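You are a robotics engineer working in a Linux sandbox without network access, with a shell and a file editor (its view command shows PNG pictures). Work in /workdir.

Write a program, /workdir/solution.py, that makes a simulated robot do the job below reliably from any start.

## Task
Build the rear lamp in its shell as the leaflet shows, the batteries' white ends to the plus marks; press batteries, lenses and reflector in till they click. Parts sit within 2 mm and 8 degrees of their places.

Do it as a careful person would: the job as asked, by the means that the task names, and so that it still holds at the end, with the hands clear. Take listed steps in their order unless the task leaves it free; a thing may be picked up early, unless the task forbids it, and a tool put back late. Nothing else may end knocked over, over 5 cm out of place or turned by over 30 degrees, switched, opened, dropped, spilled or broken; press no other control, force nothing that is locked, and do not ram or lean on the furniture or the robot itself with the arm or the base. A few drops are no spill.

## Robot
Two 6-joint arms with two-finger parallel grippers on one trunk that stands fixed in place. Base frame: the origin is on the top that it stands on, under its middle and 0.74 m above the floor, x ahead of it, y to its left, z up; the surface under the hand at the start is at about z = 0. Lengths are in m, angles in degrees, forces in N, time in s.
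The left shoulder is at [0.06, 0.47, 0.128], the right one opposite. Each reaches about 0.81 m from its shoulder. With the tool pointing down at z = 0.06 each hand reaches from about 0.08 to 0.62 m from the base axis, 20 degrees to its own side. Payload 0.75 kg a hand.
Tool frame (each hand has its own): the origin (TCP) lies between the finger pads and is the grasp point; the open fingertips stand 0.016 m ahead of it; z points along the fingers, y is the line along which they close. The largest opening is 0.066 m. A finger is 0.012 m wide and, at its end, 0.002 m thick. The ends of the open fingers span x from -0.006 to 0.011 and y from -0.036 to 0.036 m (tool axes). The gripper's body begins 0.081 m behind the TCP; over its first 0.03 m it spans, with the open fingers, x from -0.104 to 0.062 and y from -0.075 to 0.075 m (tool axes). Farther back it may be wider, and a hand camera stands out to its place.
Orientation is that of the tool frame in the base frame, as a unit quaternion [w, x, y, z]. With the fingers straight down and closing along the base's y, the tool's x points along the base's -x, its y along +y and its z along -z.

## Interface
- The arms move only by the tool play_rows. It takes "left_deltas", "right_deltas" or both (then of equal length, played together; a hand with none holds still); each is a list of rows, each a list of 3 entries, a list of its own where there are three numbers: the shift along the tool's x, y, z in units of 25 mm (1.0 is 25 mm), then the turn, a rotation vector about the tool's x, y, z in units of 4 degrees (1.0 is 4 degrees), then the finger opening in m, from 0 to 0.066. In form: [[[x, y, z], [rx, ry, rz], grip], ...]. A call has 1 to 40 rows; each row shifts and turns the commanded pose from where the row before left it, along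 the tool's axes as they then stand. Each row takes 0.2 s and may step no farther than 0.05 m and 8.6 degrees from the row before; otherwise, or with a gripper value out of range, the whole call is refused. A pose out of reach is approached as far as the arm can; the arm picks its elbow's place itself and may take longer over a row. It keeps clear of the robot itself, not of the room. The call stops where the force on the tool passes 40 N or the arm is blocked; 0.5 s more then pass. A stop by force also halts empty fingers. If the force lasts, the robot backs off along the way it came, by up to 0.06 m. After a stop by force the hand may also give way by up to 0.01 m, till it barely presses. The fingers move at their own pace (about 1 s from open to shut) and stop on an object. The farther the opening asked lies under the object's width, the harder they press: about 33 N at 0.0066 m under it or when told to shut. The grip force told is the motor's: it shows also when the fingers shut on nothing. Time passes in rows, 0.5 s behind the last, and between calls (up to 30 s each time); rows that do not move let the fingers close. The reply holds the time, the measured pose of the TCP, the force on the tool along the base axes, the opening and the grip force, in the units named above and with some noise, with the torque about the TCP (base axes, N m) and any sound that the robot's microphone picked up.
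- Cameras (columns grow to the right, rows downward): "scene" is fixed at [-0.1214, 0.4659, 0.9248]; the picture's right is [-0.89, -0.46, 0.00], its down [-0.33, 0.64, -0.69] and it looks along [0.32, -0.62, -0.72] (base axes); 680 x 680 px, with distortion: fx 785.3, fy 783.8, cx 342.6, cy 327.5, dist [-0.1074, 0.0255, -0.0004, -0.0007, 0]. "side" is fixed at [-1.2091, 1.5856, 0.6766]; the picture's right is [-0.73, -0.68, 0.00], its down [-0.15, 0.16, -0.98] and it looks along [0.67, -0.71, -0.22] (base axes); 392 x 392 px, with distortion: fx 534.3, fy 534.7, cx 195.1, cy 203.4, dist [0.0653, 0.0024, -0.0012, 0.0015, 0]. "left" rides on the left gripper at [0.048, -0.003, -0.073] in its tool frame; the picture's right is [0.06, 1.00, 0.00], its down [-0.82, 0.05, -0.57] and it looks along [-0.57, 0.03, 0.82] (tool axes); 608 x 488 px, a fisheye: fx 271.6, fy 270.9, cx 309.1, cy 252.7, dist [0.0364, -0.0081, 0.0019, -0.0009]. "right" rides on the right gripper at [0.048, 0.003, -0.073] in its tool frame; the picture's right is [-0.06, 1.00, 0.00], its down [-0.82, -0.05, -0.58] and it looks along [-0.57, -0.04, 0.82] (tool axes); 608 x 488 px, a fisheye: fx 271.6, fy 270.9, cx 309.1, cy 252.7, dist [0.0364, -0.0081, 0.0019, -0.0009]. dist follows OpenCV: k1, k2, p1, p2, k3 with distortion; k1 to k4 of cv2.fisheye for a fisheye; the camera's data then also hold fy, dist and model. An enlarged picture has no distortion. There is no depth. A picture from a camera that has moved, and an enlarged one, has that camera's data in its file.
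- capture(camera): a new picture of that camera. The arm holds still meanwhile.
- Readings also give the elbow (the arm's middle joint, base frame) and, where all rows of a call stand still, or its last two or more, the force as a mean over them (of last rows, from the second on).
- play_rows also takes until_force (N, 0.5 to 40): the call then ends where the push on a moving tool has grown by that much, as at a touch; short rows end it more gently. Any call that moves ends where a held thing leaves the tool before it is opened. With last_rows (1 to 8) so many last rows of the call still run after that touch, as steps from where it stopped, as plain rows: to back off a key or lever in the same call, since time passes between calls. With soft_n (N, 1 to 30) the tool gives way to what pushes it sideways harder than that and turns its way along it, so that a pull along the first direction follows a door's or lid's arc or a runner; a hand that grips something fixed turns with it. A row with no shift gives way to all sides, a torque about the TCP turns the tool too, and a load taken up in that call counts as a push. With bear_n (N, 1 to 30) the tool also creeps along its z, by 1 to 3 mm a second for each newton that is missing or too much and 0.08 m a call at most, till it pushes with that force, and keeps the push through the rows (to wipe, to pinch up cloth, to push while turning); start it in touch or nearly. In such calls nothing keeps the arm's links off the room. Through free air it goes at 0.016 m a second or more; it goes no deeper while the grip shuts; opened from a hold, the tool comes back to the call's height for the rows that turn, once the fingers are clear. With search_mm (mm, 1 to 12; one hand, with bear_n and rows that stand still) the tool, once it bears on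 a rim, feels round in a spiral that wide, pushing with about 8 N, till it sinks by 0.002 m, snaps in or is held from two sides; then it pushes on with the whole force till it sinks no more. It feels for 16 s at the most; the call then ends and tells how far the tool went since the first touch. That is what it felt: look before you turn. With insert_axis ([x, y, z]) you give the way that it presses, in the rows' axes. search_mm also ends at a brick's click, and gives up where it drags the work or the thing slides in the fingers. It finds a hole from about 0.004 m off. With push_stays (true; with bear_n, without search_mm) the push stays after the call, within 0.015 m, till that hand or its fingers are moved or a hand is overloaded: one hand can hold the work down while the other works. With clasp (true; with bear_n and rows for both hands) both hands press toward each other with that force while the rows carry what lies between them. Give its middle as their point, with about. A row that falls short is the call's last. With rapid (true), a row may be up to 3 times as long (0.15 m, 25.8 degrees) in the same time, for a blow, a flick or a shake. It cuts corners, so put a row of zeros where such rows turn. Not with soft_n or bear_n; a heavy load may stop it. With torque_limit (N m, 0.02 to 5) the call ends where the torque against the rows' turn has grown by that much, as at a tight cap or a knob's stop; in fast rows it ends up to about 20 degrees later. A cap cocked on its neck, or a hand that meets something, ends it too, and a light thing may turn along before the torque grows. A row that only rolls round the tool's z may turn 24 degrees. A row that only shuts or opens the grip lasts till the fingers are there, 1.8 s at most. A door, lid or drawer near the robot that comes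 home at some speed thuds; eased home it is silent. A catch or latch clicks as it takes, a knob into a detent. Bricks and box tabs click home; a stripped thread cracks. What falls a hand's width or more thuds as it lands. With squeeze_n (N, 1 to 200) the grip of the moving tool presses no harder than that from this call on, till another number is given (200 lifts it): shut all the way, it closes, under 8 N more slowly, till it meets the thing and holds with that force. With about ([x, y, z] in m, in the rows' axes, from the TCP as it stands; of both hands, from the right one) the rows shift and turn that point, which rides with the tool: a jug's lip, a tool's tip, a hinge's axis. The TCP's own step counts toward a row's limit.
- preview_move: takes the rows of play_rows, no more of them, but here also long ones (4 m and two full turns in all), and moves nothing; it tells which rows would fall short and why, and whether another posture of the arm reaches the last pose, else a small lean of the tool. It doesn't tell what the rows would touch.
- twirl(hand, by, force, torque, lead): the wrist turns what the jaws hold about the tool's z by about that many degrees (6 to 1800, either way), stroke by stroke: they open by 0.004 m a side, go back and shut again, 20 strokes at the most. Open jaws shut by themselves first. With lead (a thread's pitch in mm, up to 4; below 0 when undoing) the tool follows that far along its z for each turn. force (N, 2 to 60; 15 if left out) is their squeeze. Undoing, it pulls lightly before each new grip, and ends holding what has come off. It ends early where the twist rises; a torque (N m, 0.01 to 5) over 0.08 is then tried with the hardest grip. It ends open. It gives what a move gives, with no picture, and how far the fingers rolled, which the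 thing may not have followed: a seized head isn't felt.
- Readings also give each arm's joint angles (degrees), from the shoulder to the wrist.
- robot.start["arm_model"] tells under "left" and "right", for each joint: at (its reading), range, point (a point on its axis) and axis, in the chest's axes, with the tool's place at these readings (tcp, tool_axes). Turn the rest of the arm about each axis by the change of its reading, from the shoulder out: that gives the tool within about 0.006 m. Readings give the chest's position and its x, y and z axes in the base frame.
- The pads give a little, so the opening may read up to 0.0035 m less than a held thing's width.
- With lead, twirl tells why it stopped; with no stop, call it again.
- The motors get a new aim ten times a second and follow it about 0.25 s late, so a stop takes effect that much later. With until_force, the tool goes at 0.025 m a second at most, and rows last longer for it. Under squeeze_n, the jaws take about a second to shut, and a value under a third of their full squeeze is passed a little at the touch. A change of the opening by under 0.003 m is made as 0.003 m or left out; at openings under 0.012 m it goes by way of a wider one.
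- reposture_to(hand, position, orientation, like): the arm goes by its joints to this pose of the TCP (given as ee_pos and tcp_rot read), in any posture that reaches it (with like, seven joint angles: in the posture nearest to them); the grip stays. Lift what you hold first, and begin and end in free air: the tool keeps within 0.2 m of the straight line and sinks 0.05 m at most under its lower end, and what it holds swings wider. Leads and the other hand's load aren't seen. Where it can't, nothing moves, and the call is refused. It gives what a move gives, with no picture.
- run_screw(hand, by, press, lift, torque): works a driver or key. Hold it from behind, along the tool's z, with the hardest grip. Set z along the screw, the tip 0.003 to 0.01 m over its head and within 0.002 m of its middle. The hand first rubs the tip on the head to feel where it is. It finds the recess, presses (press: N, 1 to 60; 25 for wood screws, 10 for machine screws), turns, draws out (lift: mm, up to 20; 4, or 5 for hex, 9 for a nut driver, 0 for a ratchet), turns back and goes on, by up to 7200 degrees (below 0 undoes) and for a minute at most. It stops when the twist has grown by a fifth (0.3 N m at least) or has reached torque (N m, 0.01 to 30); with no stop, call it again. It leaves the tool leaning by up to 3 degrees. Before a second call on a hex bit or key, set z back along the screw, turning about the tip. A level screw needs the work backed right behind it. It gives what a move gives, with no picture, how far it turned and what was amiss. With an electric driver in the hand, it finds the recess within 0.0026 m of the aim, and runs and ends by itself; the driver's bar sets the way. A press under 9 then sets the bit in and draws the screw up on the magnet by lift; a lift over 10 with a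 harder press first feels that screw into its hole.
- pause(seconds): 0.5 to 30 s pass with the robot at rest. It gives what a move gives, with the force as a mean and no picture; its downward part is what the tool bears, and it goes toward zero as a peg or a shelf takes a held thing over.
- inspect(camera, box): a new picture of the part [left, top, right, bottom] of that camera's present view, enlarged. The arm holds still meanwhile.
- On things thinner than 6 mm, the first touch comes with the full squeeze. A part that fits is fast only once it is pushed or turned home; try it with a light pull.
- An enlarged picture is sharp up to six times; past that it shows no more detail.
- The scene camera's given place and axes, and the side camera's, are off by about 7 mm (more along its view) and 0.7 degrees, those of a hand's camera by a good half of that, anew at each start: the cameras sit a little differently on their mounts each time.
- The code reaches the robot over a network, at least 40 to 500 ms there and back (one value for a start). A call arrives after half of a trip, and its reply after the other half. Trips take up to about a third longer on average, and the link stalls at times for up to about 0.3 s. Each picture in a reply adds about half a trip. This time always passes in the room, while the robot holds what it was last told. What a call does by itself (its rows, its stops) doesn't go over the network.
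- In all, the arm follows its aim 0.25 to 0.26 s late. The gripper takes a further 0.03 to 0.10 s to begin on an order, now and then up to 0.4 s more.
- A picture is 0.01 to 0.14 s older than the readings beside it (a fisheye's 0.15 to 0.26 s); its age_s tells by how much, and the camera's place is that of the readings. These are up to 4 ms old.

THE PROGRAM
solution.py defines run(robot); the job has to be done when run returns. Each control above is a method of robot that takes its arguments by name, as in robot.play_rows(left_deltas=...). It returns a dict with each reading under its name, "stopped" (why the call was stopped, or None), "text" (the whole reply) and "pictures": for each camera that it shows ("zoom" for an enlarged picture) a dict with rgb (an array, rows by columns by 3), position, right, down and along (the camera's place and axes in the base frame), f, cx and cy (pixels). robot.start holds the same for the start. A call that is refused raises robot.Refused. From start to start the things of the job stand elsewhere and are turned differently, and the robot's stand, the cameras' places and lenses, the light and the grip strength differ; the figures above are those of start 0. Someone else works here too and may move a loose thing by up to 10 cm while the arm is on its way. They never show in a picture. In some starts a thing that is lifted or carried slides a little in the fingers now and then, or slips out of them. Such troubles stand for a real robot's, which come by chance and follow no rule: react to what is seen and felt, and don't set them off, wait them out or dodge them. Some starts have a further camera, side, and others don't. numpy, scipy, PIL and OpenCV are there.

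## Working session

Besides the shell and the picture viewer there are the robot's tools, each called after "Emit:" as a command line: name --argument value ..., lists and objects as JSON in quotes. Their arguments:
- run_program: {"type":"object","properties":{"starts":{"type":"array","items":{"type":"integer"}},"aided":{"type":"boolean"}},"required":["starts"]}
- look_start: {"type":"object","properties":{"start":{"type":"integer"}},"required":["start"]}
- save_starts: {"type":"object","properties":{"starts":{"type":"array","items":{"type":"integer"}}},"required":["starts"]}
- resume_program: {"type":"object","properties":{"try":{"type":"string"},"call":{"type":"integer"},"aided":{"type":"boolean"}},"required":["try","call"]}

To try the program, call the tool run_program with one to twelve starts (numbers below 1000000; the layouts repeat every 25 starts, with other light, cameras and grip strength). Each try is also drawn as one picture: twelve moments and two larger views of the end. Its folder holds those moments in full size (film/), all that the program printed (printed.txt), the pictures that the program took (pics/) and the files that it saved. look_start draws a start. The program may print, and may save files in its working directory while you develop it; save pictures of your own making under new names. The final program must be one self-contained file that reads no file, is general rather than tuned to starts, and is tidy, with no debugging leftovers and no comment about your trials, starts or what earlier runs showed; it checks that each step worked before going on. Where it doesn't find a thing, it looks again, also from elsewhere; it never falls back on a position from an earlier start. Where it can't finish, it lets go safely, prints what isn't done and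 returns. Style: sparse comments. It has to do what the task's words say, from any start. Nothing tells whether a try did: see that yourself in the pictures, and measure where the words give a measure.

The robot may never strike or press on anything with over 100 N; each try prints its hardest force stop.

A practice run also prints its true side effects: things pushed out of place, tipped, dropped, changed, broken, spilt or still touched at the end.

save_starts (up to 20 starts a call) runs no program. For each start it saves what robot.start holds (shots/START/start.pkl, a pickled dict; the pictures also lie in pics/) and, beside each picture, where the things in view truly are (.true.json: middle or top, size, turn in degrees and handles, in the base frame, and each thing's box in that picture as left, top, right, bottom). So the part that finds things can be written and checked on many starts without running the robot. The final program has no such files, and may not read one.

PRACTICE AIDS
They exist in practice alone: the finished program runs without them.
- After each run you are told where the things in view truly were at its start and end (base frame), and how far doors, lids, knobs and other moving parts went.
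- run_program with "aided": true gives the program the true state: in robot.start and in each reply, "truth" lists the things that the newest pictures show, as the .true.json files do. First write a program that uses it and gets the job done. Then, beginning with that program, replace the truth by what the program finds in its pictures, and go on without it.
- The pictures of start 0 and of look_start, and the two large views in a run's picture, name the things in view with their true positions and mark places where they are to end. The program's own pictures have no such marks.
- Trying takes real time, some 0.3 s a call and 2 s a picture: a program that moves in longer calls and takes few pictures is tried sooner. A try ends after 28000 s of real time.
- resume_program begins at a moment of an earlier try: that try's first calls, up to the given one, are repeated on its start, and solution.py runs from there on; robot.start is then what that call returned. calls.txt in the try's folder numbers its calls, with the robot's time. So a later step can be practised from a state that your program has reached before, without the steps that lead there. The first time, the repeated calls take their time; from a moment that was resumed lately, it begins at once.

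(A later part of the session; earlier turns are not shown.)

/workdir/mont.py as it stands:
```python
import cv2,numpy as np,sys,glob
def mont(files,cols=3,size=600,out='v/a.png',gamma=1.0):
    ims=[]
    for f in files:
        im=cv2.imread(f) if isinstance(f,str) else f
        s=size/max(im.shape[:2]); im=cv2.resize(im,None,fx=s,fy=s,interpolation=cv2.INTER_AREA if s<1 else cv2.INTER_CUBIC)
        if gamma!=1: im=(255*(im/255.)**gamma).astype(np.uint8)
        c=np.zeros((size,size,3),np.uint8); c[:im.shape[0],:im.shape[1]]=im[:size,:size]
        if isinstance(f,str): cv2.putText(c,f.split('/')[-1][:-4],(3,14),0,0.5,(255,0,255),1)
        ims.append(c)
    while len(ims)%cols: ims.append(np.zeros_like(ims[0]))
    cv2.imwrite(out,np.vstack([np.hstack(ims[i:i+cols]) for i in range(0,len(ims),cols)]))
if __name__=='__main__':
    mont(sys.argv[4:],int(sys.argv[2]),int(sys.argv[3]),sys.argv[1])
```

View /workdir/v/a.png

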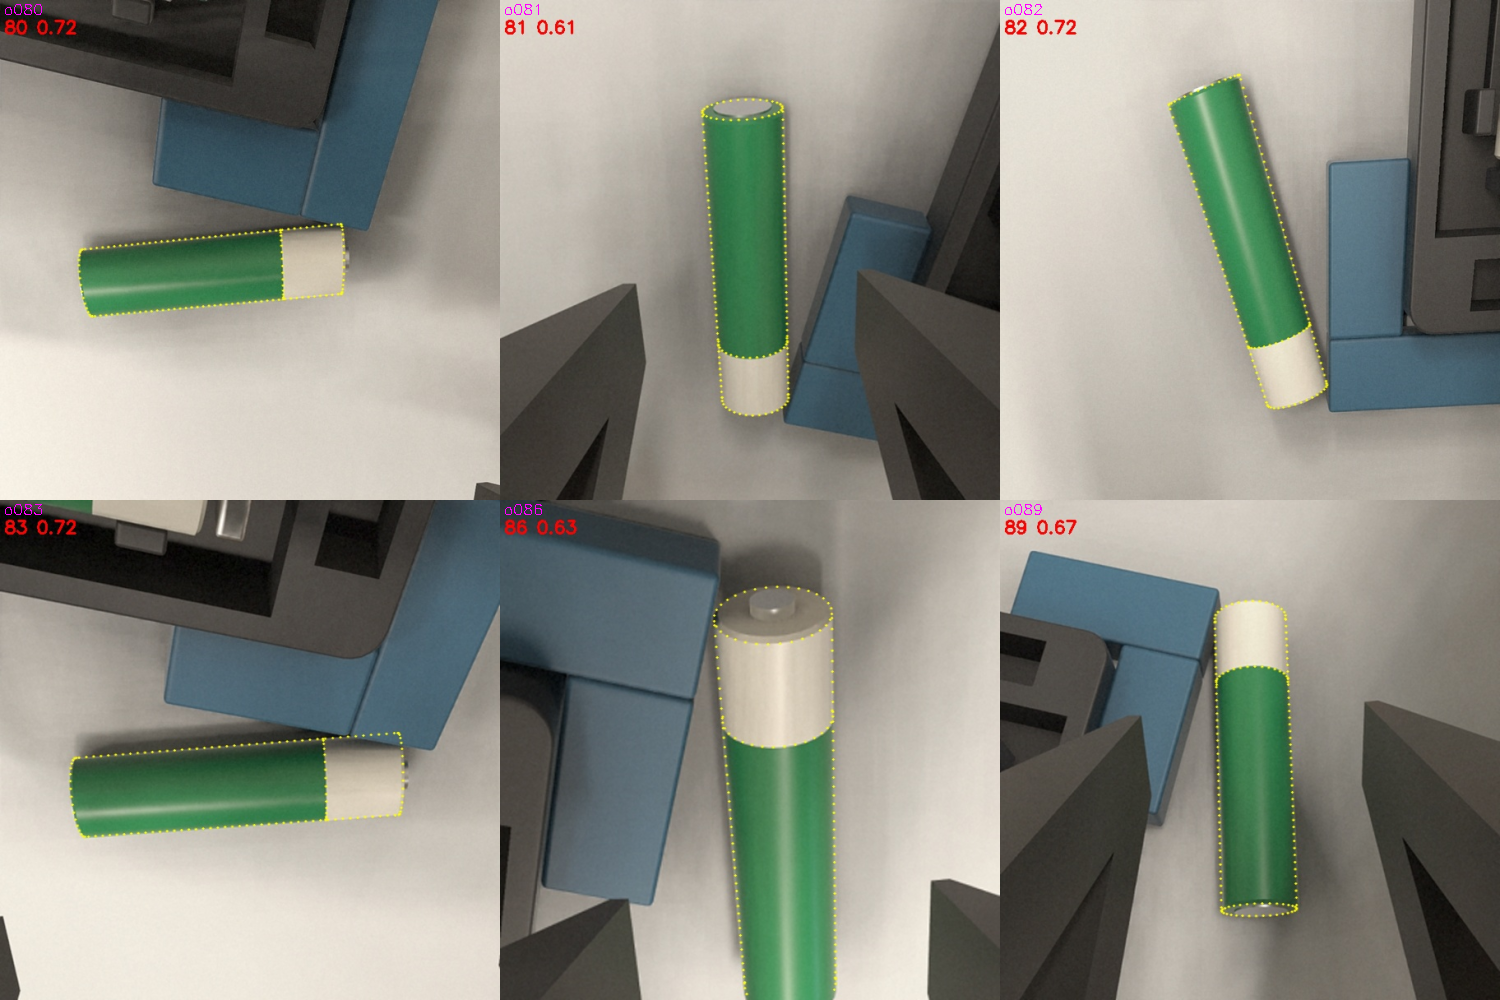

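```bash
cd /workdir; grep -n "TROUBLE" runs/044_start76/log.txt; grep -E "^1(29|30|31|32|33|34) " runs/044_start76/log.txt | grep -v SLID | cut -c1-200; python3 mont.py v/a.png 3 500 runs/044_start76/o130.jpg runs/044_start76/o131.jpg runs/044_start76/o132.jpg runs/044_start76/o133.jpg runs/044_start76/o134.jpg runs/044_start76/o135.jpg; cat src/c_models.py
```

```text
532:132 TROUBLE something is in the way of the fingers
129   fitted 0.65 [-0.68  0.15  1.5   0.05  0.18 -0.01] side lens
129   fitted 0.61 [ 0.48  0.04  1.57 -0.56 -4.26  0.07] side lens
130   ways [(0.16, [0.0, -1.0, 0.2]), (0.06, [-0.0, 1.0, -0.3]), (-0.13, [-0.0, 0.2, 1.0])]
131   ways [(0.39, [0.0, -1.0, 0.3]), (0.1, [-0.0, 1.0, -0.3])]
131   preview [ 48.6   32.51  90.9   41.95  36.32 -69.43] every row is in reach
131 side lens [359.22  -2.12   6.04] cost 3.86 tilt 34.66
132   over 0.66 [ 0.62 -0.6  -0.25  0.77 -0.66 -0.48]
132   at [-0.94 -0.83 -2.68 -0.29 -0.19  0.24] [-0.9 -3.5  8.2]
132 TROUBLE something is in the way of the fingers
133   ways [(0.23, [0.0, -1.0, 0.3]), (0.06, [-0.0, 1.0, 0.1]), (-0.19, [0.0, -0.1, -1.0])]
133   preview [ 49.81  33.43  86.96  32.16  40.16 -59.75] every row is in reach
133 side lens [359.83  -2.67   6.39] cost 23.55 tilt 29.60
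133   preview [ 57.77  51.26  48.4   -1.2   84.05 148.41] every row is in reach
133   preview [  66.54   51.41   51.87  -22.75   81.24 -111.6 ] every row is in reach
133   restage 4.76 5.06 [[237.0, -205.0, 5.0], [401.0, -353.0, 5.0], [404.0, -76.0, 5.0]]
134   over 0.76 [-0.08  0.54 -0.76  0.27  0.06 -0.07]
134   at [-0.57  0.47 -2.33  0.29  0.23 -0.05] [-0.5  2.9 11.3]
134   width 20.90 33.00 [-0.47 -1.52 -1.5   0.04  0.25 -0.01]


# ---------------------------------------------------------------- the shell, the fingers and the parts

RIM, FLOOR, POCKET, LED = 10.0, 2.3, 13.75, 22.0


def shell_shape(fixture):
    """The shell, and with that weight the fixture that it has some play in. The origin is on the mat under its middle."""
    s = Shape(2.5)
    for i in (-1, 1):
        s.line((i * 29, -64, RIM), (i * 29, 64, RIM))
        s.line((-25, i * 68, RIM), (25, i * 68, RIM))
        s.line((i * 29, -45, 0), (i * 29, 45, 0))
        s.line((-12, i * 68, 0), (12, i * 68, 0))
        s.rect(i * 1.6, i * 25.9, -55, 55, RIM)
        s.rect(i * 1.6, i * 25.9, -55, 55, FLOOR, 0.3)
        s.rect(-19.8, 19.8, i * 58.2, i * 65, RIM)
        s.block(i * 25.9, i * 29, -66, 66, 0, RIM)
        s.block(-27, 27, i * 65, i * 68, 0, RIM)
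        s.block(-29, 29, i * 55, i * 58.2, 0, RIM)
        for j in (-1, 1):
            s.circle((i * 25, j * 64, RIM), 4, 1, heading((i, j)) - 45, 90)
            corners = np.array([(29, 45, 0), (41, 45, 0), (41, 80, 0), (12, 80, 0), (12, 68.5, 0)]) * (i, j, 1)
            for a, b in zip(corners, corners[1:]):
                s.line(a + 6 * Z, b + 6 * Z, fixture)
                s.line(a, b, fixture / 2)
            for a in corners:
                s.line(a, a + 6 * Z, fixture / 2)
            s.block(i * 29, i * 41, j * 45, j * 80, 0, 6)
            s.block(i * 12, i * 41, j * 68.5, j * 80, 0, 6)
    for y, half in ((-48.7, 1.5), (0, 1.8), (48.7, 1.5)):
        s.box(-POCKET - 4.1, -POCKET + 4.1, y - half, y + half, FLOOR, 14, 1, 0, 0)
    s.block(-1.6, 1.6, -55, 55, 0, RIM)
    s.block(-29, 29, -66, 66, 0, FLOOR)
    for y in (-38, 44):
        s.circle((POCKET, y, 6), 3.3, 0.5)
    return s


def finger_corners(opening, back):
    """Both fingers' cross sections that far behind their tips, in the grip's frame."""
    corners = FINGER_TIP + FINGER_TAPER * back + (0, opening / 2, 0)
    return np.array([corners, corners * (1, -1, 1)])


def finger_edges(opening):
    s = Shape(1.5)
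    for k in (-1, 1):
        a, b, back, outer, front = (np.array([(5.15, -0.09, 0), (-5.15, -0.2, -0.47), (-19.4, 3.83, -40),
                                              (5.25, 3.32, -3.54), (12.76, 19.45, -40)]) + (0, opening / 2, 0)) * (1, k, 1)
        for ends in ((a, b), (b, back), (outer, front)):
            s.line(*ends)
    return s


def finger_solids(opening):
    s = Shape(1)
    for tip, root in zip(finger_corners(opening, 0), finger_corners(opening, 70)):
        s.hull(np.r_[tip, root])
    return s


def board_shape():
    s = Shape(1.5)
    s.box(-49, 49, -8.5, 8.5, 0, 1.6, 1, 0, 0.5)
    s.box(-5.9, 5.9, -5.9, 5.9, 1.6, 8.5, 2, 1, 1)
    s.box(34, 39, -5, 5, 1.6, 2.7, 1.5, 0, 0.3)
    s.box(-47.5, -41.9, -5, 5, 1.6, 3.4, 1.5, 0, 0.5)
    s.cylinder(0, 0, 2.25, 8.5, 11.6)
    for z in (8.5, 11.6):
        s.circle((0, 0, z), 2.25, 0.7)
    for x in (-LED, LED):
        s.cylinder(x, 0, 2.47, 1.6, 6.35)
        s.circle((x, 0, 1.6), 2.47)
        s.domes.append((np.array([x, 0, 6.35]), 2.47))
    for x in (-38, 44):
        s.circle((x, 0, 1.6), 1.86, 1.5)
    return s


def cup_shape():
    s = Shape(0.8)
    s.rods.append((0 * Z, 10 * Z, 7.8, 0.5))
    for z, r, weight in ((10, 7.8, 1), (10, 6.94, 1), (0, 7.8, 0.35), (2.2, 2.75, 1.8), (0, 2.75, 0.3)):
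        s.circle((0, 0, z), r, weight)
    wall = np.array([(2.9, 0, 0), (7.8, 0, 0), (7.8, 0, 10), (7.25, 0, 10), (2.9, 0, 2.2)])
    for a in range(0, 360, 30):
        s.hull(np.r_[wall @ turn(Z, a), wall @ turn(Z, a + 31)])
    return s


def button_shape():
    s = Shape(0.8)
    s.cylinder(0, 0, 5.8, 0, 10.5)
    for z, r in ((0, 2.4), (0, 5.8), (10.5, 5.8), (12, 4.6)):
        s.circle((0, 0, z), r)
    return s


def battery_shape():
    """z points to the white end."""
    s = Shape(1.0)
    s.cylinder(0, 0, 5.15, -22.1, 20.9)
    for z in (-22.1, 11.1, 20.9):
        s.circle((0, 0, z), 5.15, 2)
    return s


def prism(step, levels, ends=1.0):
    """A chamfered box; each level gives half its length and width, its height and its weight."""
    s = Shape(step)
    rings = np.array([[(i * x, j * y, z) for i, j in CORNERS] for x, y, z, _ in levels])
    for ring, level in zip(rings, levels):
        for k in range(4):
            s.line(ring[k - 1], ring[k], level[3] * (1 if k % 2 else ends))
    s.hull(rings.reshape(-1, 3))
    return s, rings


def lens_shape():
    s, _ = prism(2, ((54.6, 11.8, 0, 0.5), (54.3, 11.57, 20.6, 1), (52.9, 10.15, 22, 0.3)), 2)
    s.circle((0, 0, 22), 6.5, 2)
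    return s


def reflector_shape():
    return prism(2, ((54.5, 11.75, 0, 0.5), (54.15, 11.45, 20.4, 1), (52.5, 9.85, 22, 0.4)), 2)[0]


def side_lens_shape():
    """The narrower chamfer is the lead-in at the foot."""
    s, rings = prism(1.2, ((18.73, 2.27, -11, 1), (19.65, 3.2, -9.8, 1), (19.65, 3.2, 9.53, 1), (18.45, 1.98, 11, 1)))
    for a, b in zip(rings[:-1].reshape(-1, 3), rings[1:].reshape(-1, 3)):
        s.line(a, b)
    return s


class Grasp:
    """A way to hold a part of that width there: the fingers close along an aim's y, and their tips go that deep past it.
    The hand may pitch freely, and take any of the spins about the part's z."""

    def __init__(self, width, spins, aims, depth, costs=0):
        self.width, self.spins, self.depth = width, np.array(spins), depth
        holds = np.array([aim @ pose(R=hand_down(0, pitch)) @ pose(depth * Z) for aim in aims for pitch in PITCHES])
        self.holds = np.array([pose(R=turn(Z, spin)) @ holds for spin in spins])
        self.costs = np.repeat(costs + np.zeros(len(aims)), len(PITCHES))


@dataclass(eq=False)
class Kind:
    """A kind of part: its looks, how it lies, how it is held and how it goes in."""
    name: str
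    shape: Shape
    size: tuple           # half its length and width, its lowest and highest z
    colour: str           # None for a mirror
    patch: tuple          # half sizes of its coloured patch from above
    fold: int             # the turn about z after which it is the same
    rests: tuple          # directions that may point up as it lies, the usual one first
    grasps: tuple         # the first is for fitting it, others only for taking it to a better place
    lean: float           # how far the hand may lean when it puts the part in
    entry: float          # how far above its seat it begins to engage
    hover: float = 21     # how far above its seat it is clear of all the other parts
    release: float = 0    # how far above its seat it is let go; below zero the fingers push it home
    press: tuple = None   # for a part that clicks: finger opening and turn to press on its top
    gap: float = 4.5      # how far the fingers can open in the shell

    def __post_init__(self):
        x, y, low, high = self.size
        self.low, self.high = np.array([-x, -y, low]), np.array([x, y, high])
        self.middle, self.round, self.long = (self.low + self.high) / 2, self.fold < 90, x > 40
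        self.corners = np.array(list(product(*zip(self.low, self.high))))
        self.level = 0.8 * np.ptp(self.corners @ self.rests[0])

    def bottom(self, T):
        if self.round:
            return carry(T, [self.low[2] * Z, self.high[2] * Z])[:, 2].min() - self.high[0] * norm(T[:2, 2])
        return carry(T, self.corners)[:, 2].min()


def at(*heights):
    return [pose(height * Z) for height in heights]


ANY = range(0, 360, 15)
END_ON = [pose(R=turn(X, 90)), pose(R=turn(X, -90))]
OFF_CENTRE = Grasp(23.6, (0, 180), [pose((x, 0, 16)) for x in (-20, 20, -40, 40)], 5, (0.7, 0.7, 1.2, 1.2))

BOARD = Kind('circuit board', board_shape(), (49, 8.5, 0, 9), 'green', (49, 8), 360, (Z,),
             (Grasp(11.8, (0, 90, 180, 270), at(6), 2),), lean=20, entry=7)
CUP = Kind('mirror cup', cup_shape(), (7.8, 7.8, 0, 10), None, (7, 7), 15, (Z, X, -Z),
           (Grasp(15.6, ANY, at(6.8), 3),), lean=50, entry=7.5)
BUTTON = Kind('button', button_shape(), (5.8, 5.8, 0, 12), 'yellow', (5, 5), 15, (Z, X, -Z),
              (Grasp(11.6, ANY, at(7.5), 3),), lean=50, entry=4.5)
BATTERY = Kind('battery', battery_shape(), (5.2, 5.2, -22, 22), 'green', (16, 5), 15, (X,),
               (Grasp(10.3, ANY, at(0, -5.5, 5.5), 2.5, (0, 1.2, 1.2)), Grasp(10.3, ANY, at(-11, 11), 2.5, 1),
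                Grasp(44.3, ANY, END_ON, 2.5, 1.3)), lean=20, entry=8, release=-2, press=(16, 0))
LENS = Kind('lamp lens', lens_shape(), (54.5, 11.8, 0, 22), 'red', (54, 12), 180, (Z,),
            (Grasp(23.6, (0, 180), at(17), 5), OFF_CENTRE), lean=20, entry=8, hover=31, release=-2, press=(50, 0))
REFLECTOR = Kind('reflector', reflector_shape(), (54.5, 11.8, 0, 22), 'red', (54, 12), 180, (Z,),
                 (Grasp(23.6, (0, 180), at(18.5), 3), OFF_CENTRE), lean=20, entry=9, hover=31, release=3, press=(50, 0), gap=2.4)
SIDE = Kind('side lens', side_lens_shape(), (19.6, 3.2, -11, 11), 'orange', (19, 11), 180, (Y, Z, -Z),
            (Grasp(39.3, (90, 270), at(4.3), 2.5), Grasp(22, (0, 180), END_ON, 2.5, 0.7)),
            lean=50, entry=8.5, hover=31, release=1.5, press=(14, 90))
KINDS = LENS, REFLECTOR, BOARD, SIDE, BATTERY, BUTTON, CUP
SHELL, FIXTURE = shell_shape(0), shell_shape(1)
# The blocks on the mat, from the fixture's middle: x, y, half length, half width and height.
BLOCKS = ([(-19.5, y, 15, 2, 6) for y in (119, 131, 169, 181)] + [(-107.5, y, 12, 3, 8) for y in (101, 156.3)]
          + [(x, y, 10, 2.5, 8) for x in (-68, -112) for y in (-129.5, -159.5)]
          + [(26.5 * x, 62.5 * y, 14.5, 17.5, 6) for x, y in CORNERS])

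BOARD_SEAT = pose((POCKET, 0, 7.6), turn(Z, 90))
ON_BOARD = [(CUP, pose((-LED, 0, 1.6))), (CUP, pose((LED, 0, 1.6))), (BUTTON, pose((0, 0, 8.5)))]


@dataclass(eq=False)
class Step:
    kind: Kind
    seat: np.ndarray      # in the shell's frame
    placed: bool = False  # a part has been left there
    sure: bool = False    # and has been seen or heard to sit right
    tries: int = 10


def leaflet():
    return [Step(BOARD, BOARD_SEAT), *(Step(kind, BOARD_SEAT @ seat) for kind, seat in ON_BOARD),
            *(Step(BATTERY, pose((-POCKET, side * 24.5, 11.5), turn(X, 90))) for side in (-1, 1)),
            Step(LENS, pose((POCKET, 0, 2.7), turn(Z, 90))), Step(REFLECTOR, pose((-POCKET, 0, 2.7), turn(Z, 90))),
            *(Step(SIDE, pose((0, side * 61.6, 13.6))) for side in (-1, 1))]
```

View /workdir/v/a.png

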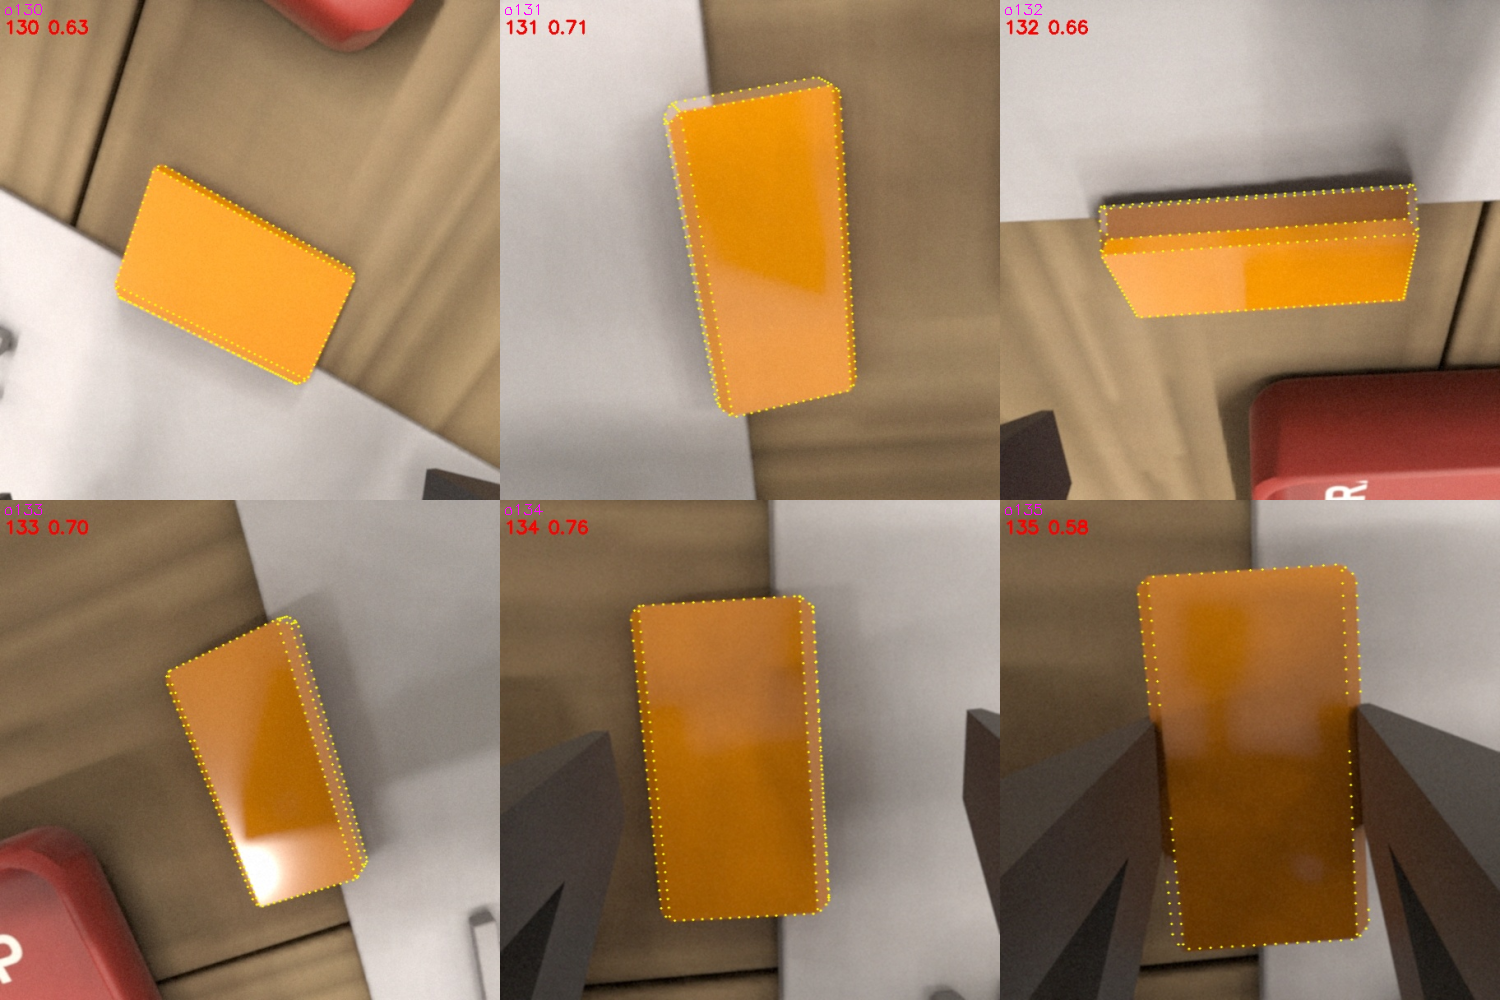

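```bash
cd /workdir; cat final.sh; ./final.sh; wc solution.py; cp solution.py old/final2.py; sed -n 1,335p solution.py
```

```text
#!/bin/bash
cd /workdir; cat src/*.py | grep -v '  #D$' > solution.py
python3 -c "import solution" && grep -n "note(\|TRUTH\|KIN\b\|\.reply\|finish(\|#D" solution.py
python3 - <<'P'
import ast,re,collections
s=open('solution.py').read(); t=ast.parse(s)
words=collections.Counter(re.findall(r'[A-Za-z_]\w*',s))
names={n.name for n in ast.walk(t) if isinstance(n,(ast.FunctionDef,ast.ClassDef))}|{n.id for n in ast.walk(t) if isinstance(n,ast.Name)}|{n.attr for n in ast.walk(t) if isinstance(n,ast.Attribute) and isinstance(n.ctx,ast.Store)}|{a.asname or a.name for n in ast.walk(t) if isinstance(n,(ast.Import,ast.ImportFrom)) for a in n.names}
import builtins
print('once:',[n for n in names if words[n]==1 and not hasattr(builtins,n)])
for f in ast.walk(t):
    if isinstance(f,ast.FunctionDef):
        st={n.id for n in ast.walk(f) if isinstance(n,ast.Name) and isinstance(n.ctx,ast.Store)}|{a.arg for a in f.args.args}
        ld={n.id for n in ast.walk(f) if isinstance(n,ast.Name) and isinstance(n.ctx,ast.Load)}
        if st-ld-{'_','self'}: print('unused',f.name,st-ld-{'_','self'})
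print('lines',s.count('\n'),'longest',max(map(len,s.split('\n'))),'over130',sum(len(l)>130 for l in s.split('\n')))
P
once: ['__post_init__', 'run']
lines 1758 longest 130 over130 0
 1758 10707 81903 solution.py
"""Builds the rear lamp with the right arm, guided by its hand camera.

Edge models of the shell and the parts are fitted to enlarged pictures. Views of the shell calibrate the arm; then each
part is found, measured in the fingers, set in, and checked by sight and by its click. Lengths are in mm, angles in degrees.
"""
import re
from contextlib import suppress
from dataclasses import dataclass
from itertools import chain, product

import cv2
import numpy as np
from scipy import ndimage
from scipy.optimize import least_squares
from scipy.spatial import ConvexHull
from scipy.spatial.transform import Rotation

X, Y, Z = np.eye(3)
norm = np.linalg.norm

# For each joint: a middling angle, the lag from friction, the droop, the least step worth making, and N m a degree.
READY = np.array([0.0, -5, 95, 0, 90, 0])
PLAY = np.array([0.12, 0.72, 0.32, 0.14, 0.12, 0.15])
SAG = np.array([0, 0.8, -0.2, -0.4, 0.1, 0])
FINE = np.array([0.04, 0.05, 0.05, 0.08, 0.08, 0.15])
STIFFNESS = np.array([3, 4, 4, 2, 2.6, 1])
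STRETCHED, FOLDED = 55.0, 130.0

# The hand's shape, measured from the point between its fingertips.
FINGERTIPS = (3.8, 0, 16)
FINGER_TIP = np.array([(5.15, -0.1, 0), (-5.15, -0.1, 0), (-5.15, 1.5, 0), (5.15, 1.5, 0)])
FINGER_TAPER = np.array([(0.22, 0.075, -1), (-0.36, 0.095, -1), (-0.36, 0.36, -1), (0.21, 0.42, -1)])
CAMERA = np.array([44.0, 0, -88.5])
BULK = np.array([(x, y * side, z) for side in (-1, 1) for x, y, z in (
    (62, 21, -97), (50, 21, -85), (70, 21, -125), (15, 75, -97), (-15, 75, -97),
    (-60, 21, -120), (-108, 21, -127), (-129, 21, -166), (0, 40, -215))], float)
OUTLINE = np.r_[BULK, [(x, y * side, z) for side in (-1, 1) for x, y, z in (
    (0, 28, 0), (0, 46, -40), (0, 48, -97), (-35, 0, -97), (0, 40, -150))]]

# The height to travel at, and the places on the bench to look at.
TRAVEL = 60.0
MIDDLE = np.array([290.0, -210])
SURVEY = MIDDLE + [(0, 0), (0, 190), (-150, 150), (-150, -30), (-40, -190), (140, -200), (140, 0), (130, 190)]
OUTSKIRTS = MIDDLE + [(40, -320), (-190, 60), (-70, 310), (90, 300)]

CORNERS = ((1, 1), (-1, 1), (-1, -1), (1, -1))
PITCHES = np.arange(-180, 180, 5)


# ---------------------------------------------------------------- poses

def unit(v):
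    return v / (norm(v, axis=-1, keepdims=True) + 1e-12)


def ramp(value, low, high):
    return np.clip((value - low) / (high - low), 0, 1)


def turn(axis, degrees):
    return Rotation.from_rotvec(np.radians(degrees) * np.asarray(axis, float)).as_matrix()


def rotvec(R):
    return np.degrees(Rotation.from_matrix(R).as_rotvec())


def rigid(R):
    return Rotation.from_matrix(R).as_matrix()


def pose(p=(0, 0, 0), R=np.eye(3)):
    T = np.eye(4)
    T[:3, :3], T[:3, 3] = R, p
    return T


def inv(T):
    return pose(-T[:3, :3].T @ T[:3, 3], T[:3, :3].T)


def carry(T, points):
    points = np.asarray(points, float)
    if T.ndim > 2:
        return points @ T[..., :3, :3].swapaxes(-1, -2) + T[..., None, :3, 3]
    return points @ T[:3, :3].T + T[:3, 3]


def twist(d):
    return pose(d[:3], turn(d[3:], 1))


def untwist(T):
    return np.r_[T[:3, 3], rotvec(T[:3, :3])]


def apart(A, B):
    """The shift and the turn, in the outer frame's axes, that take B to A."""
    return np.concatenate([A[..., :3, 3] - B[..., :3, 3], rotvec(A[..., :3, :3] @ B[..., :3, :3].swapaxes(-1, -2))], -1)


def shifted(T, d):
    return pose(d) @ T


def camera_pose(picture):
    return pose(1000 * np.array(picture['position']), rigid(np.array([picture[k] for k in ('right', 'down', 'along')]).T))


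def around(point, radius):
    return point + radius * np.array([(x, y, z) for x, y in CORNERS for z in (-0.5, 0.5)])


def hand_down(yaw, pitch=0.0):
    """Fingers down; a positive pitch lowers the hand camera, a negative one the bracket opposite."""
    return turn(Z, yaw) @ np.diag([-1.0, 1, -1]) @ turn(Y, -pitch)


def heading(v):
    return np.degrees(np.arctan2(v[1], v[0]))


def angle(a, b):
    return np.degrees(np.arccos(np.clip(unit(a) @ unit(b), -1, 1)))


def swing(a, b):
    """The least rotation that takes direction a to direction b."""
    return turn(unit(np.cross(a, b)), angle(a, b))


def wrap(degrees):
    return (degrees + 180) % 360 - 180


# ---------------------------------------------------------------- edge models and their fit to a picture

class Shape:
    """Edges to look for in a picture, and convex solids that hide edges."""

    def __init__(self, step):
        self.step, self.parts, self.rods, self.domes, self.solids = step, [], [], [], []

    def line(self, a, b, weight=1.0):
        a, b = np.array(a, float), np.array(b, float)
        n = max(1, round(norm(b - a) / self.step))
        self.parts.append(np.c_[a + np.outer((np.arange(n) + 0.5) / n, b - a), np.tile(unit(b - a), (n, 1)), [weight] * n])

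    def loop(self, corners, weight=1.0):
        for a, b in zip(corners, np.roll(corners, -1, 0)):
            self.line(a, b, weight)

    def rect(self, x0, x1, y0, y1, z, weight=1.0):
        self.loop([(x0, y0, z), (x1, y0, z), (x1, y1, z), (x0, y1, z)], weight)

    def circle(self, centre, r, weight=1.0, start=0, span=360):
        n = max(round(span / 30), round(np.radians(span) * r / self.step))
        t = np.radians(start + span * (np.arange(n) + 0.5) / n)
        out = np.c_[np.cos(t), np.sin(t), 0 * t]
        self.parts.append(np.c_[centre + r * out, np.cross(Z, out), [weight] * n])

    def hull(self, corners):
        planes = np.unique(ConvexHull(corners).equations.round(6), axis=0)
        self.solids.append(planes)

    def block(self, x0, x1, y0, y1, z0, z1):
        (x0, x1), (y0, y1) = sorted((x0, x1)), sorted((y0, y1))
        self.solids.append(np.c_[np.r_[np.eye(3), -np.eye(3)], [-x1, -y1, -z1, x0, y0, z0]])

    def box(self, x0, x1, y0, y1, z0, z1, top=1.0, sides=1.0, foot=1.0):
        self.block(x0, x1, y0, y1, z0, z1)
        self.rect(x0, x1, y0, y1, z1, top)
        self.rect(x0, x1, y0, y1, z0, foot)
        for x in (x0, x1):
            for y in (y0, y1):
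                self.line((x, y, z0), (x, y, z1), sides)

    def cylinder(self, x, y, r, z0, z1, weight=1.0):
        self.rods.append((np.array([x, y, z0]), np.array([x, y, z1]), r, weight))
        t = np.radians(np.arange(0, 360, 18))
        k = r * np.cos(np.radians(9))
        side = np.c_[np.cos(t), np.sin(t), 0 * t, -k - x * np.cos(t) - y * np.sin(t)]
        self.solids.append(np.r_[side, [(0, 0, 1, -z1), (0, 0, -1, z0)]])

    def edges(self, eye):
        """Rows of point, tangent and weight, with the outlines of round bodies as seen from eye."""
        rims = Shape(self.step)
        for a, b, r, weight in self.rods:
            side = np.cross(unit(b - a), eye - a)
            sine = r / max(norm(side), r)
            for k in (-1, 1):
                out = r * (k * np.sqrt(1 - sine ** 2) * unit(side) + sine * np.cross(unit(side), unit(b - a)))
                rims.line(a + out, b + out, weight)
        for centre, r in self.domes:
            R = swing(Z, eye - centre)
            rims.circle((0, 0, 0), r)
            rows = rims.parts[-1]
            rows[:, :3], rows[:, 3:6] = centre + rows[:, :3] @ R.T, rows[:, 3:6] @ R.T
            rows[:, 6] = rows[:, 2] > centre[2]
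        rows = np.concatenate(self.parts + rims.parts)
        return rows[rows[:, 6] != 0]

    def hides(self, points, eye, grow=-0.04):
        hidden = np.zeros(len(points), bool)
        for planes in self.solids:
            here = points @ planes[:, :3].T + planes[:, 3] - grow
            rate = (planes[:, :3] @ eye + planes[:, 3] - grow) - here
            cross = -here / np.where(abs(rate) < 1e-9, 1e-9, rate)
            enter = np.where(rate < 0, cross, 0).max(1)
            leave = np.where(rate >= 0, cross, 1).min(1)
            hidden |= np.maximum(enter, 0) < np.minimum(leave, 1)
        return hidden


class View:
    """An enlarged picture. camera is the pose that it was taken from, as well as that is known."""

    def __init__(self, picture, camera=None):
        self.rgb, self.f = picture['rgb'], float(picture['f'])
        self.centre = np.array([picture['cx'], picture['cy']], float)
        self.camera = camera
        if self.f > 1000:
            size = round(len(self.rgb) * 850 / self.f)
            scale = size / len(self.rgb)
            self.rgb = cv2.resize(self.rgb, (size, size), interpolation=cv2.INTER_AREA)
            self.f, self.centre = self.f * scale, (self.centre + 0.5) * scale - 0.5
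        level = np.log(self.rgb.astype(np.float32) + 25)
        level = cv2.GaussianBlur(level, (0, 0), 1.0)
        self.slopes = [cv2.Sobel(level, cv2.CV_32F, *d, scale=1 / 8) for d in ((1, 0), (0, 1))]

    def pixels(self, points):
        return self.centre + self.f * points[..., :2] / np.maximum(points[..., 2:], 1e-3)

    def inside(self, uv, margin=3):
        return np.all((uv > margin) & (uv < np.array(self.rgb.shape[1::-1]) - 1 - margin), axis=-1)

    def across(self, uv, normal, reach):
        """Edge strength along each normal, from -reach to reach pixels."""
        steps = np.arange(-reach, reach + 1)
        along = normal[:, ::-1] * [1, -1]
        gx = gy = 0
        for side in (-1.5, 0, 1.5):
            at = ((uv + side * along)[:, None] + steps[:, None] * normal[:, None]).astype(np.float32)
            gx, gy = (total + cv2.remap(s, at[..., 0], at[..., 1], cv2.INTER_LINEAR) / 3
                      for total, s in zip((gx, gy), self.slopes))
        nx, ny = normal.T[..., None, None]
        return norm(gx * nx + gy * ny, axis=2), norm(gx * ny - gy * nx, axis=2)


def visible_edges(shape, T, view, covers):
    """The edges of a shape at T (camera frame) that are in the picture, and how each moves across with T."""
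    eye = inv(T)[:3, 3]
    rows = shape.edges(eye)
    points = carry(T, rows[:, :3])
    keep = (points[:, 2] > 5) & view.inside(view.pixels(points))
    rows, points = rows[keep], points[keep]
    keep = ~shape.hides(rows[:, :3], eye)
    for cover, where, grow in covers:
        back = inv(where)
        keep &= ~cover.hides(carry(back, points), back[:3, 3], grow)
    rows, points = rows[keep], points[keep]
    uv = view.pixels(points)
    tangent = view.pixels(points + 0.1 * rows[:, 3:6] @ T[:3, :3].T) - uv
    normal = unit(tangent)[:, ::-1] * [1, -1]
    weight = rows[:, 6] * np.minimum(1, norm(tangent, axis=1) * points[:, 2] / (0.1 * view.f))
    pull = np.c_[normal * view.f, -(normal * (uv - view.centre)).sum(1)] / points[:, 2:] @ T[:3, :3]
    return uv, normal, weight, np.c_[pull, np.radians(np.cross(rows[:, :3], pull))]


def edge_peaks(view, uv, normal, reach):
    """The place and the merit of the edges that cross each normal."""
    g, askew = view.across(uv, normal, reach + 1)
    before, mid, after = g[:, :-2], g[:, 1:-1], g[:, 2:]
    clean = np.maximum(mid - 0.7 * askew[:, 1:-1] - 0.004, 0)
    merit = np.where((mid > before) & (mid >= after), clean / (clean + 0.025), 0)
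    place = np.arange(-reach, reach + 1) + np.clip(0.5 * (before - after) / np.minimum(before - 2 * mid + after, -1e-9), -1, 1)
    best = np.argsort(-merit, axis=1)[:, :max(3, reach // 3)]
    return np.take_along_axis(place, best, 1), np.take_along_axis(merit, best, 1)


def anneal(place, merit, weight, J, d, centre, widths):
    """Draws the pose steps d (one a row, in units of doubt) onto the edge peaks; centre is the guess."""
    for width in widths:
        gap = place - (d @ J.T)[..., None]
        like = merit * np.exp(-0.5 * (gap / width) ** 2)
        share = like / (like.sum(2, keepdims=True) + 0.15)
        w = share.sum(2) * weight / width ** 2
        H = (w[:, None] * J.T) @ J + 4 * np.eye(6)
        push = ((share * gap).sum(2) * weight / width ** 2) @ J + 4 * (centre - d)
        d = d + np.linalg.solve(H, push[..., None])[..., 0]
    gap = place - (d @ J.T)[..., None]
    return d, (merit * np.exp(-0.5 * (gap / widths[-1]) ** 2)).max(2) @ weight


def doubt(spread, frame=np.eye(4)):
    """How far off a guess may be (mm, degrees) along and about the axes of a frame, given in the shape's own."""
    R, p = frame[:3, :3], frame[:3, 3]
    return np.block([[R, np.radians(np.cross(p, R.T).T)], [0 * R, R]]) * spread


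def fit(shape, view, guess, doubts, covers=(), tries=1500):
    """The pose of a shape near the guess, and the share of its edges that the picture bears out."""
    T, rng, gone = inv(view.camera) @ guess, np.random.default_rng(0), np.zeros(6)
    covers = [(cover, inv(view.camera) @ where, grow) for cover, where, grow in covers]
    for stage in range(3):
        uv, normal, weight, J = visible_edges(shape, T, view, covers)
        if len(uv) < 12:
            return guess, 0.0
        J = J @ doubts
        if stage == 0:
            reach = int(np.clip(2.5 * np.percentile(norm(J, axis=1), 75), 6, 70))
            place, merit = edge_peaks(view, uv, normal, reach)
            blur = max(1.5, reach / 14)
            table = (merit[..., None] * np.exp(-0.5 * ((np.arange(-reach - 1, reach + 2) - place[..., None]) / blur) ** 2)).max(1)
            table[:, [0, -1]] = 0
            d = rng.normal(size=(tries, 6)) * rng.uniform(0.2, 1.2, (tries, 1))
            for spread in (0.3, 0.12, 0):
                at = np.clip(np.rint(d @ J.T).astype(int) + reach + 1, 0, 2 * reach + 2)
                d = d[np.argsort(-(table[np.arange(len(J)), at] @ weight))[:30]]
                if spread:
                    d = np.r_[d, np.repeat(d, tries // 60, 0) + rng.normal(size=(30 * (tries // 60), 6)) * spread]
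            d, widths = d[::3], np.geomspace(1.3 * blur, 1.2, 7)
        else:
            place, merit = edge_peaks(view, uv, normal, 6)
            d, widths = np.zeros((1, 6)), (1.6, 1.2, 1.0, 0.9, 0.9)
        d, score = anneal(place, merit, weight, J, d, -gone, widths)
        best = np.argmax(score - ((d + gone) ** 2).sum(1))
        T, gone = T @ twist(doubts @ d[best]), gone + d[best]
    return view.camera @ T, score[best] / weight.sum()


# ---------------------------------------------------------------- the shell, the fingers and the parts

RIM, FLOOR, POCKET, LED = 10.0, 2.3, 13.75, 22.0
```

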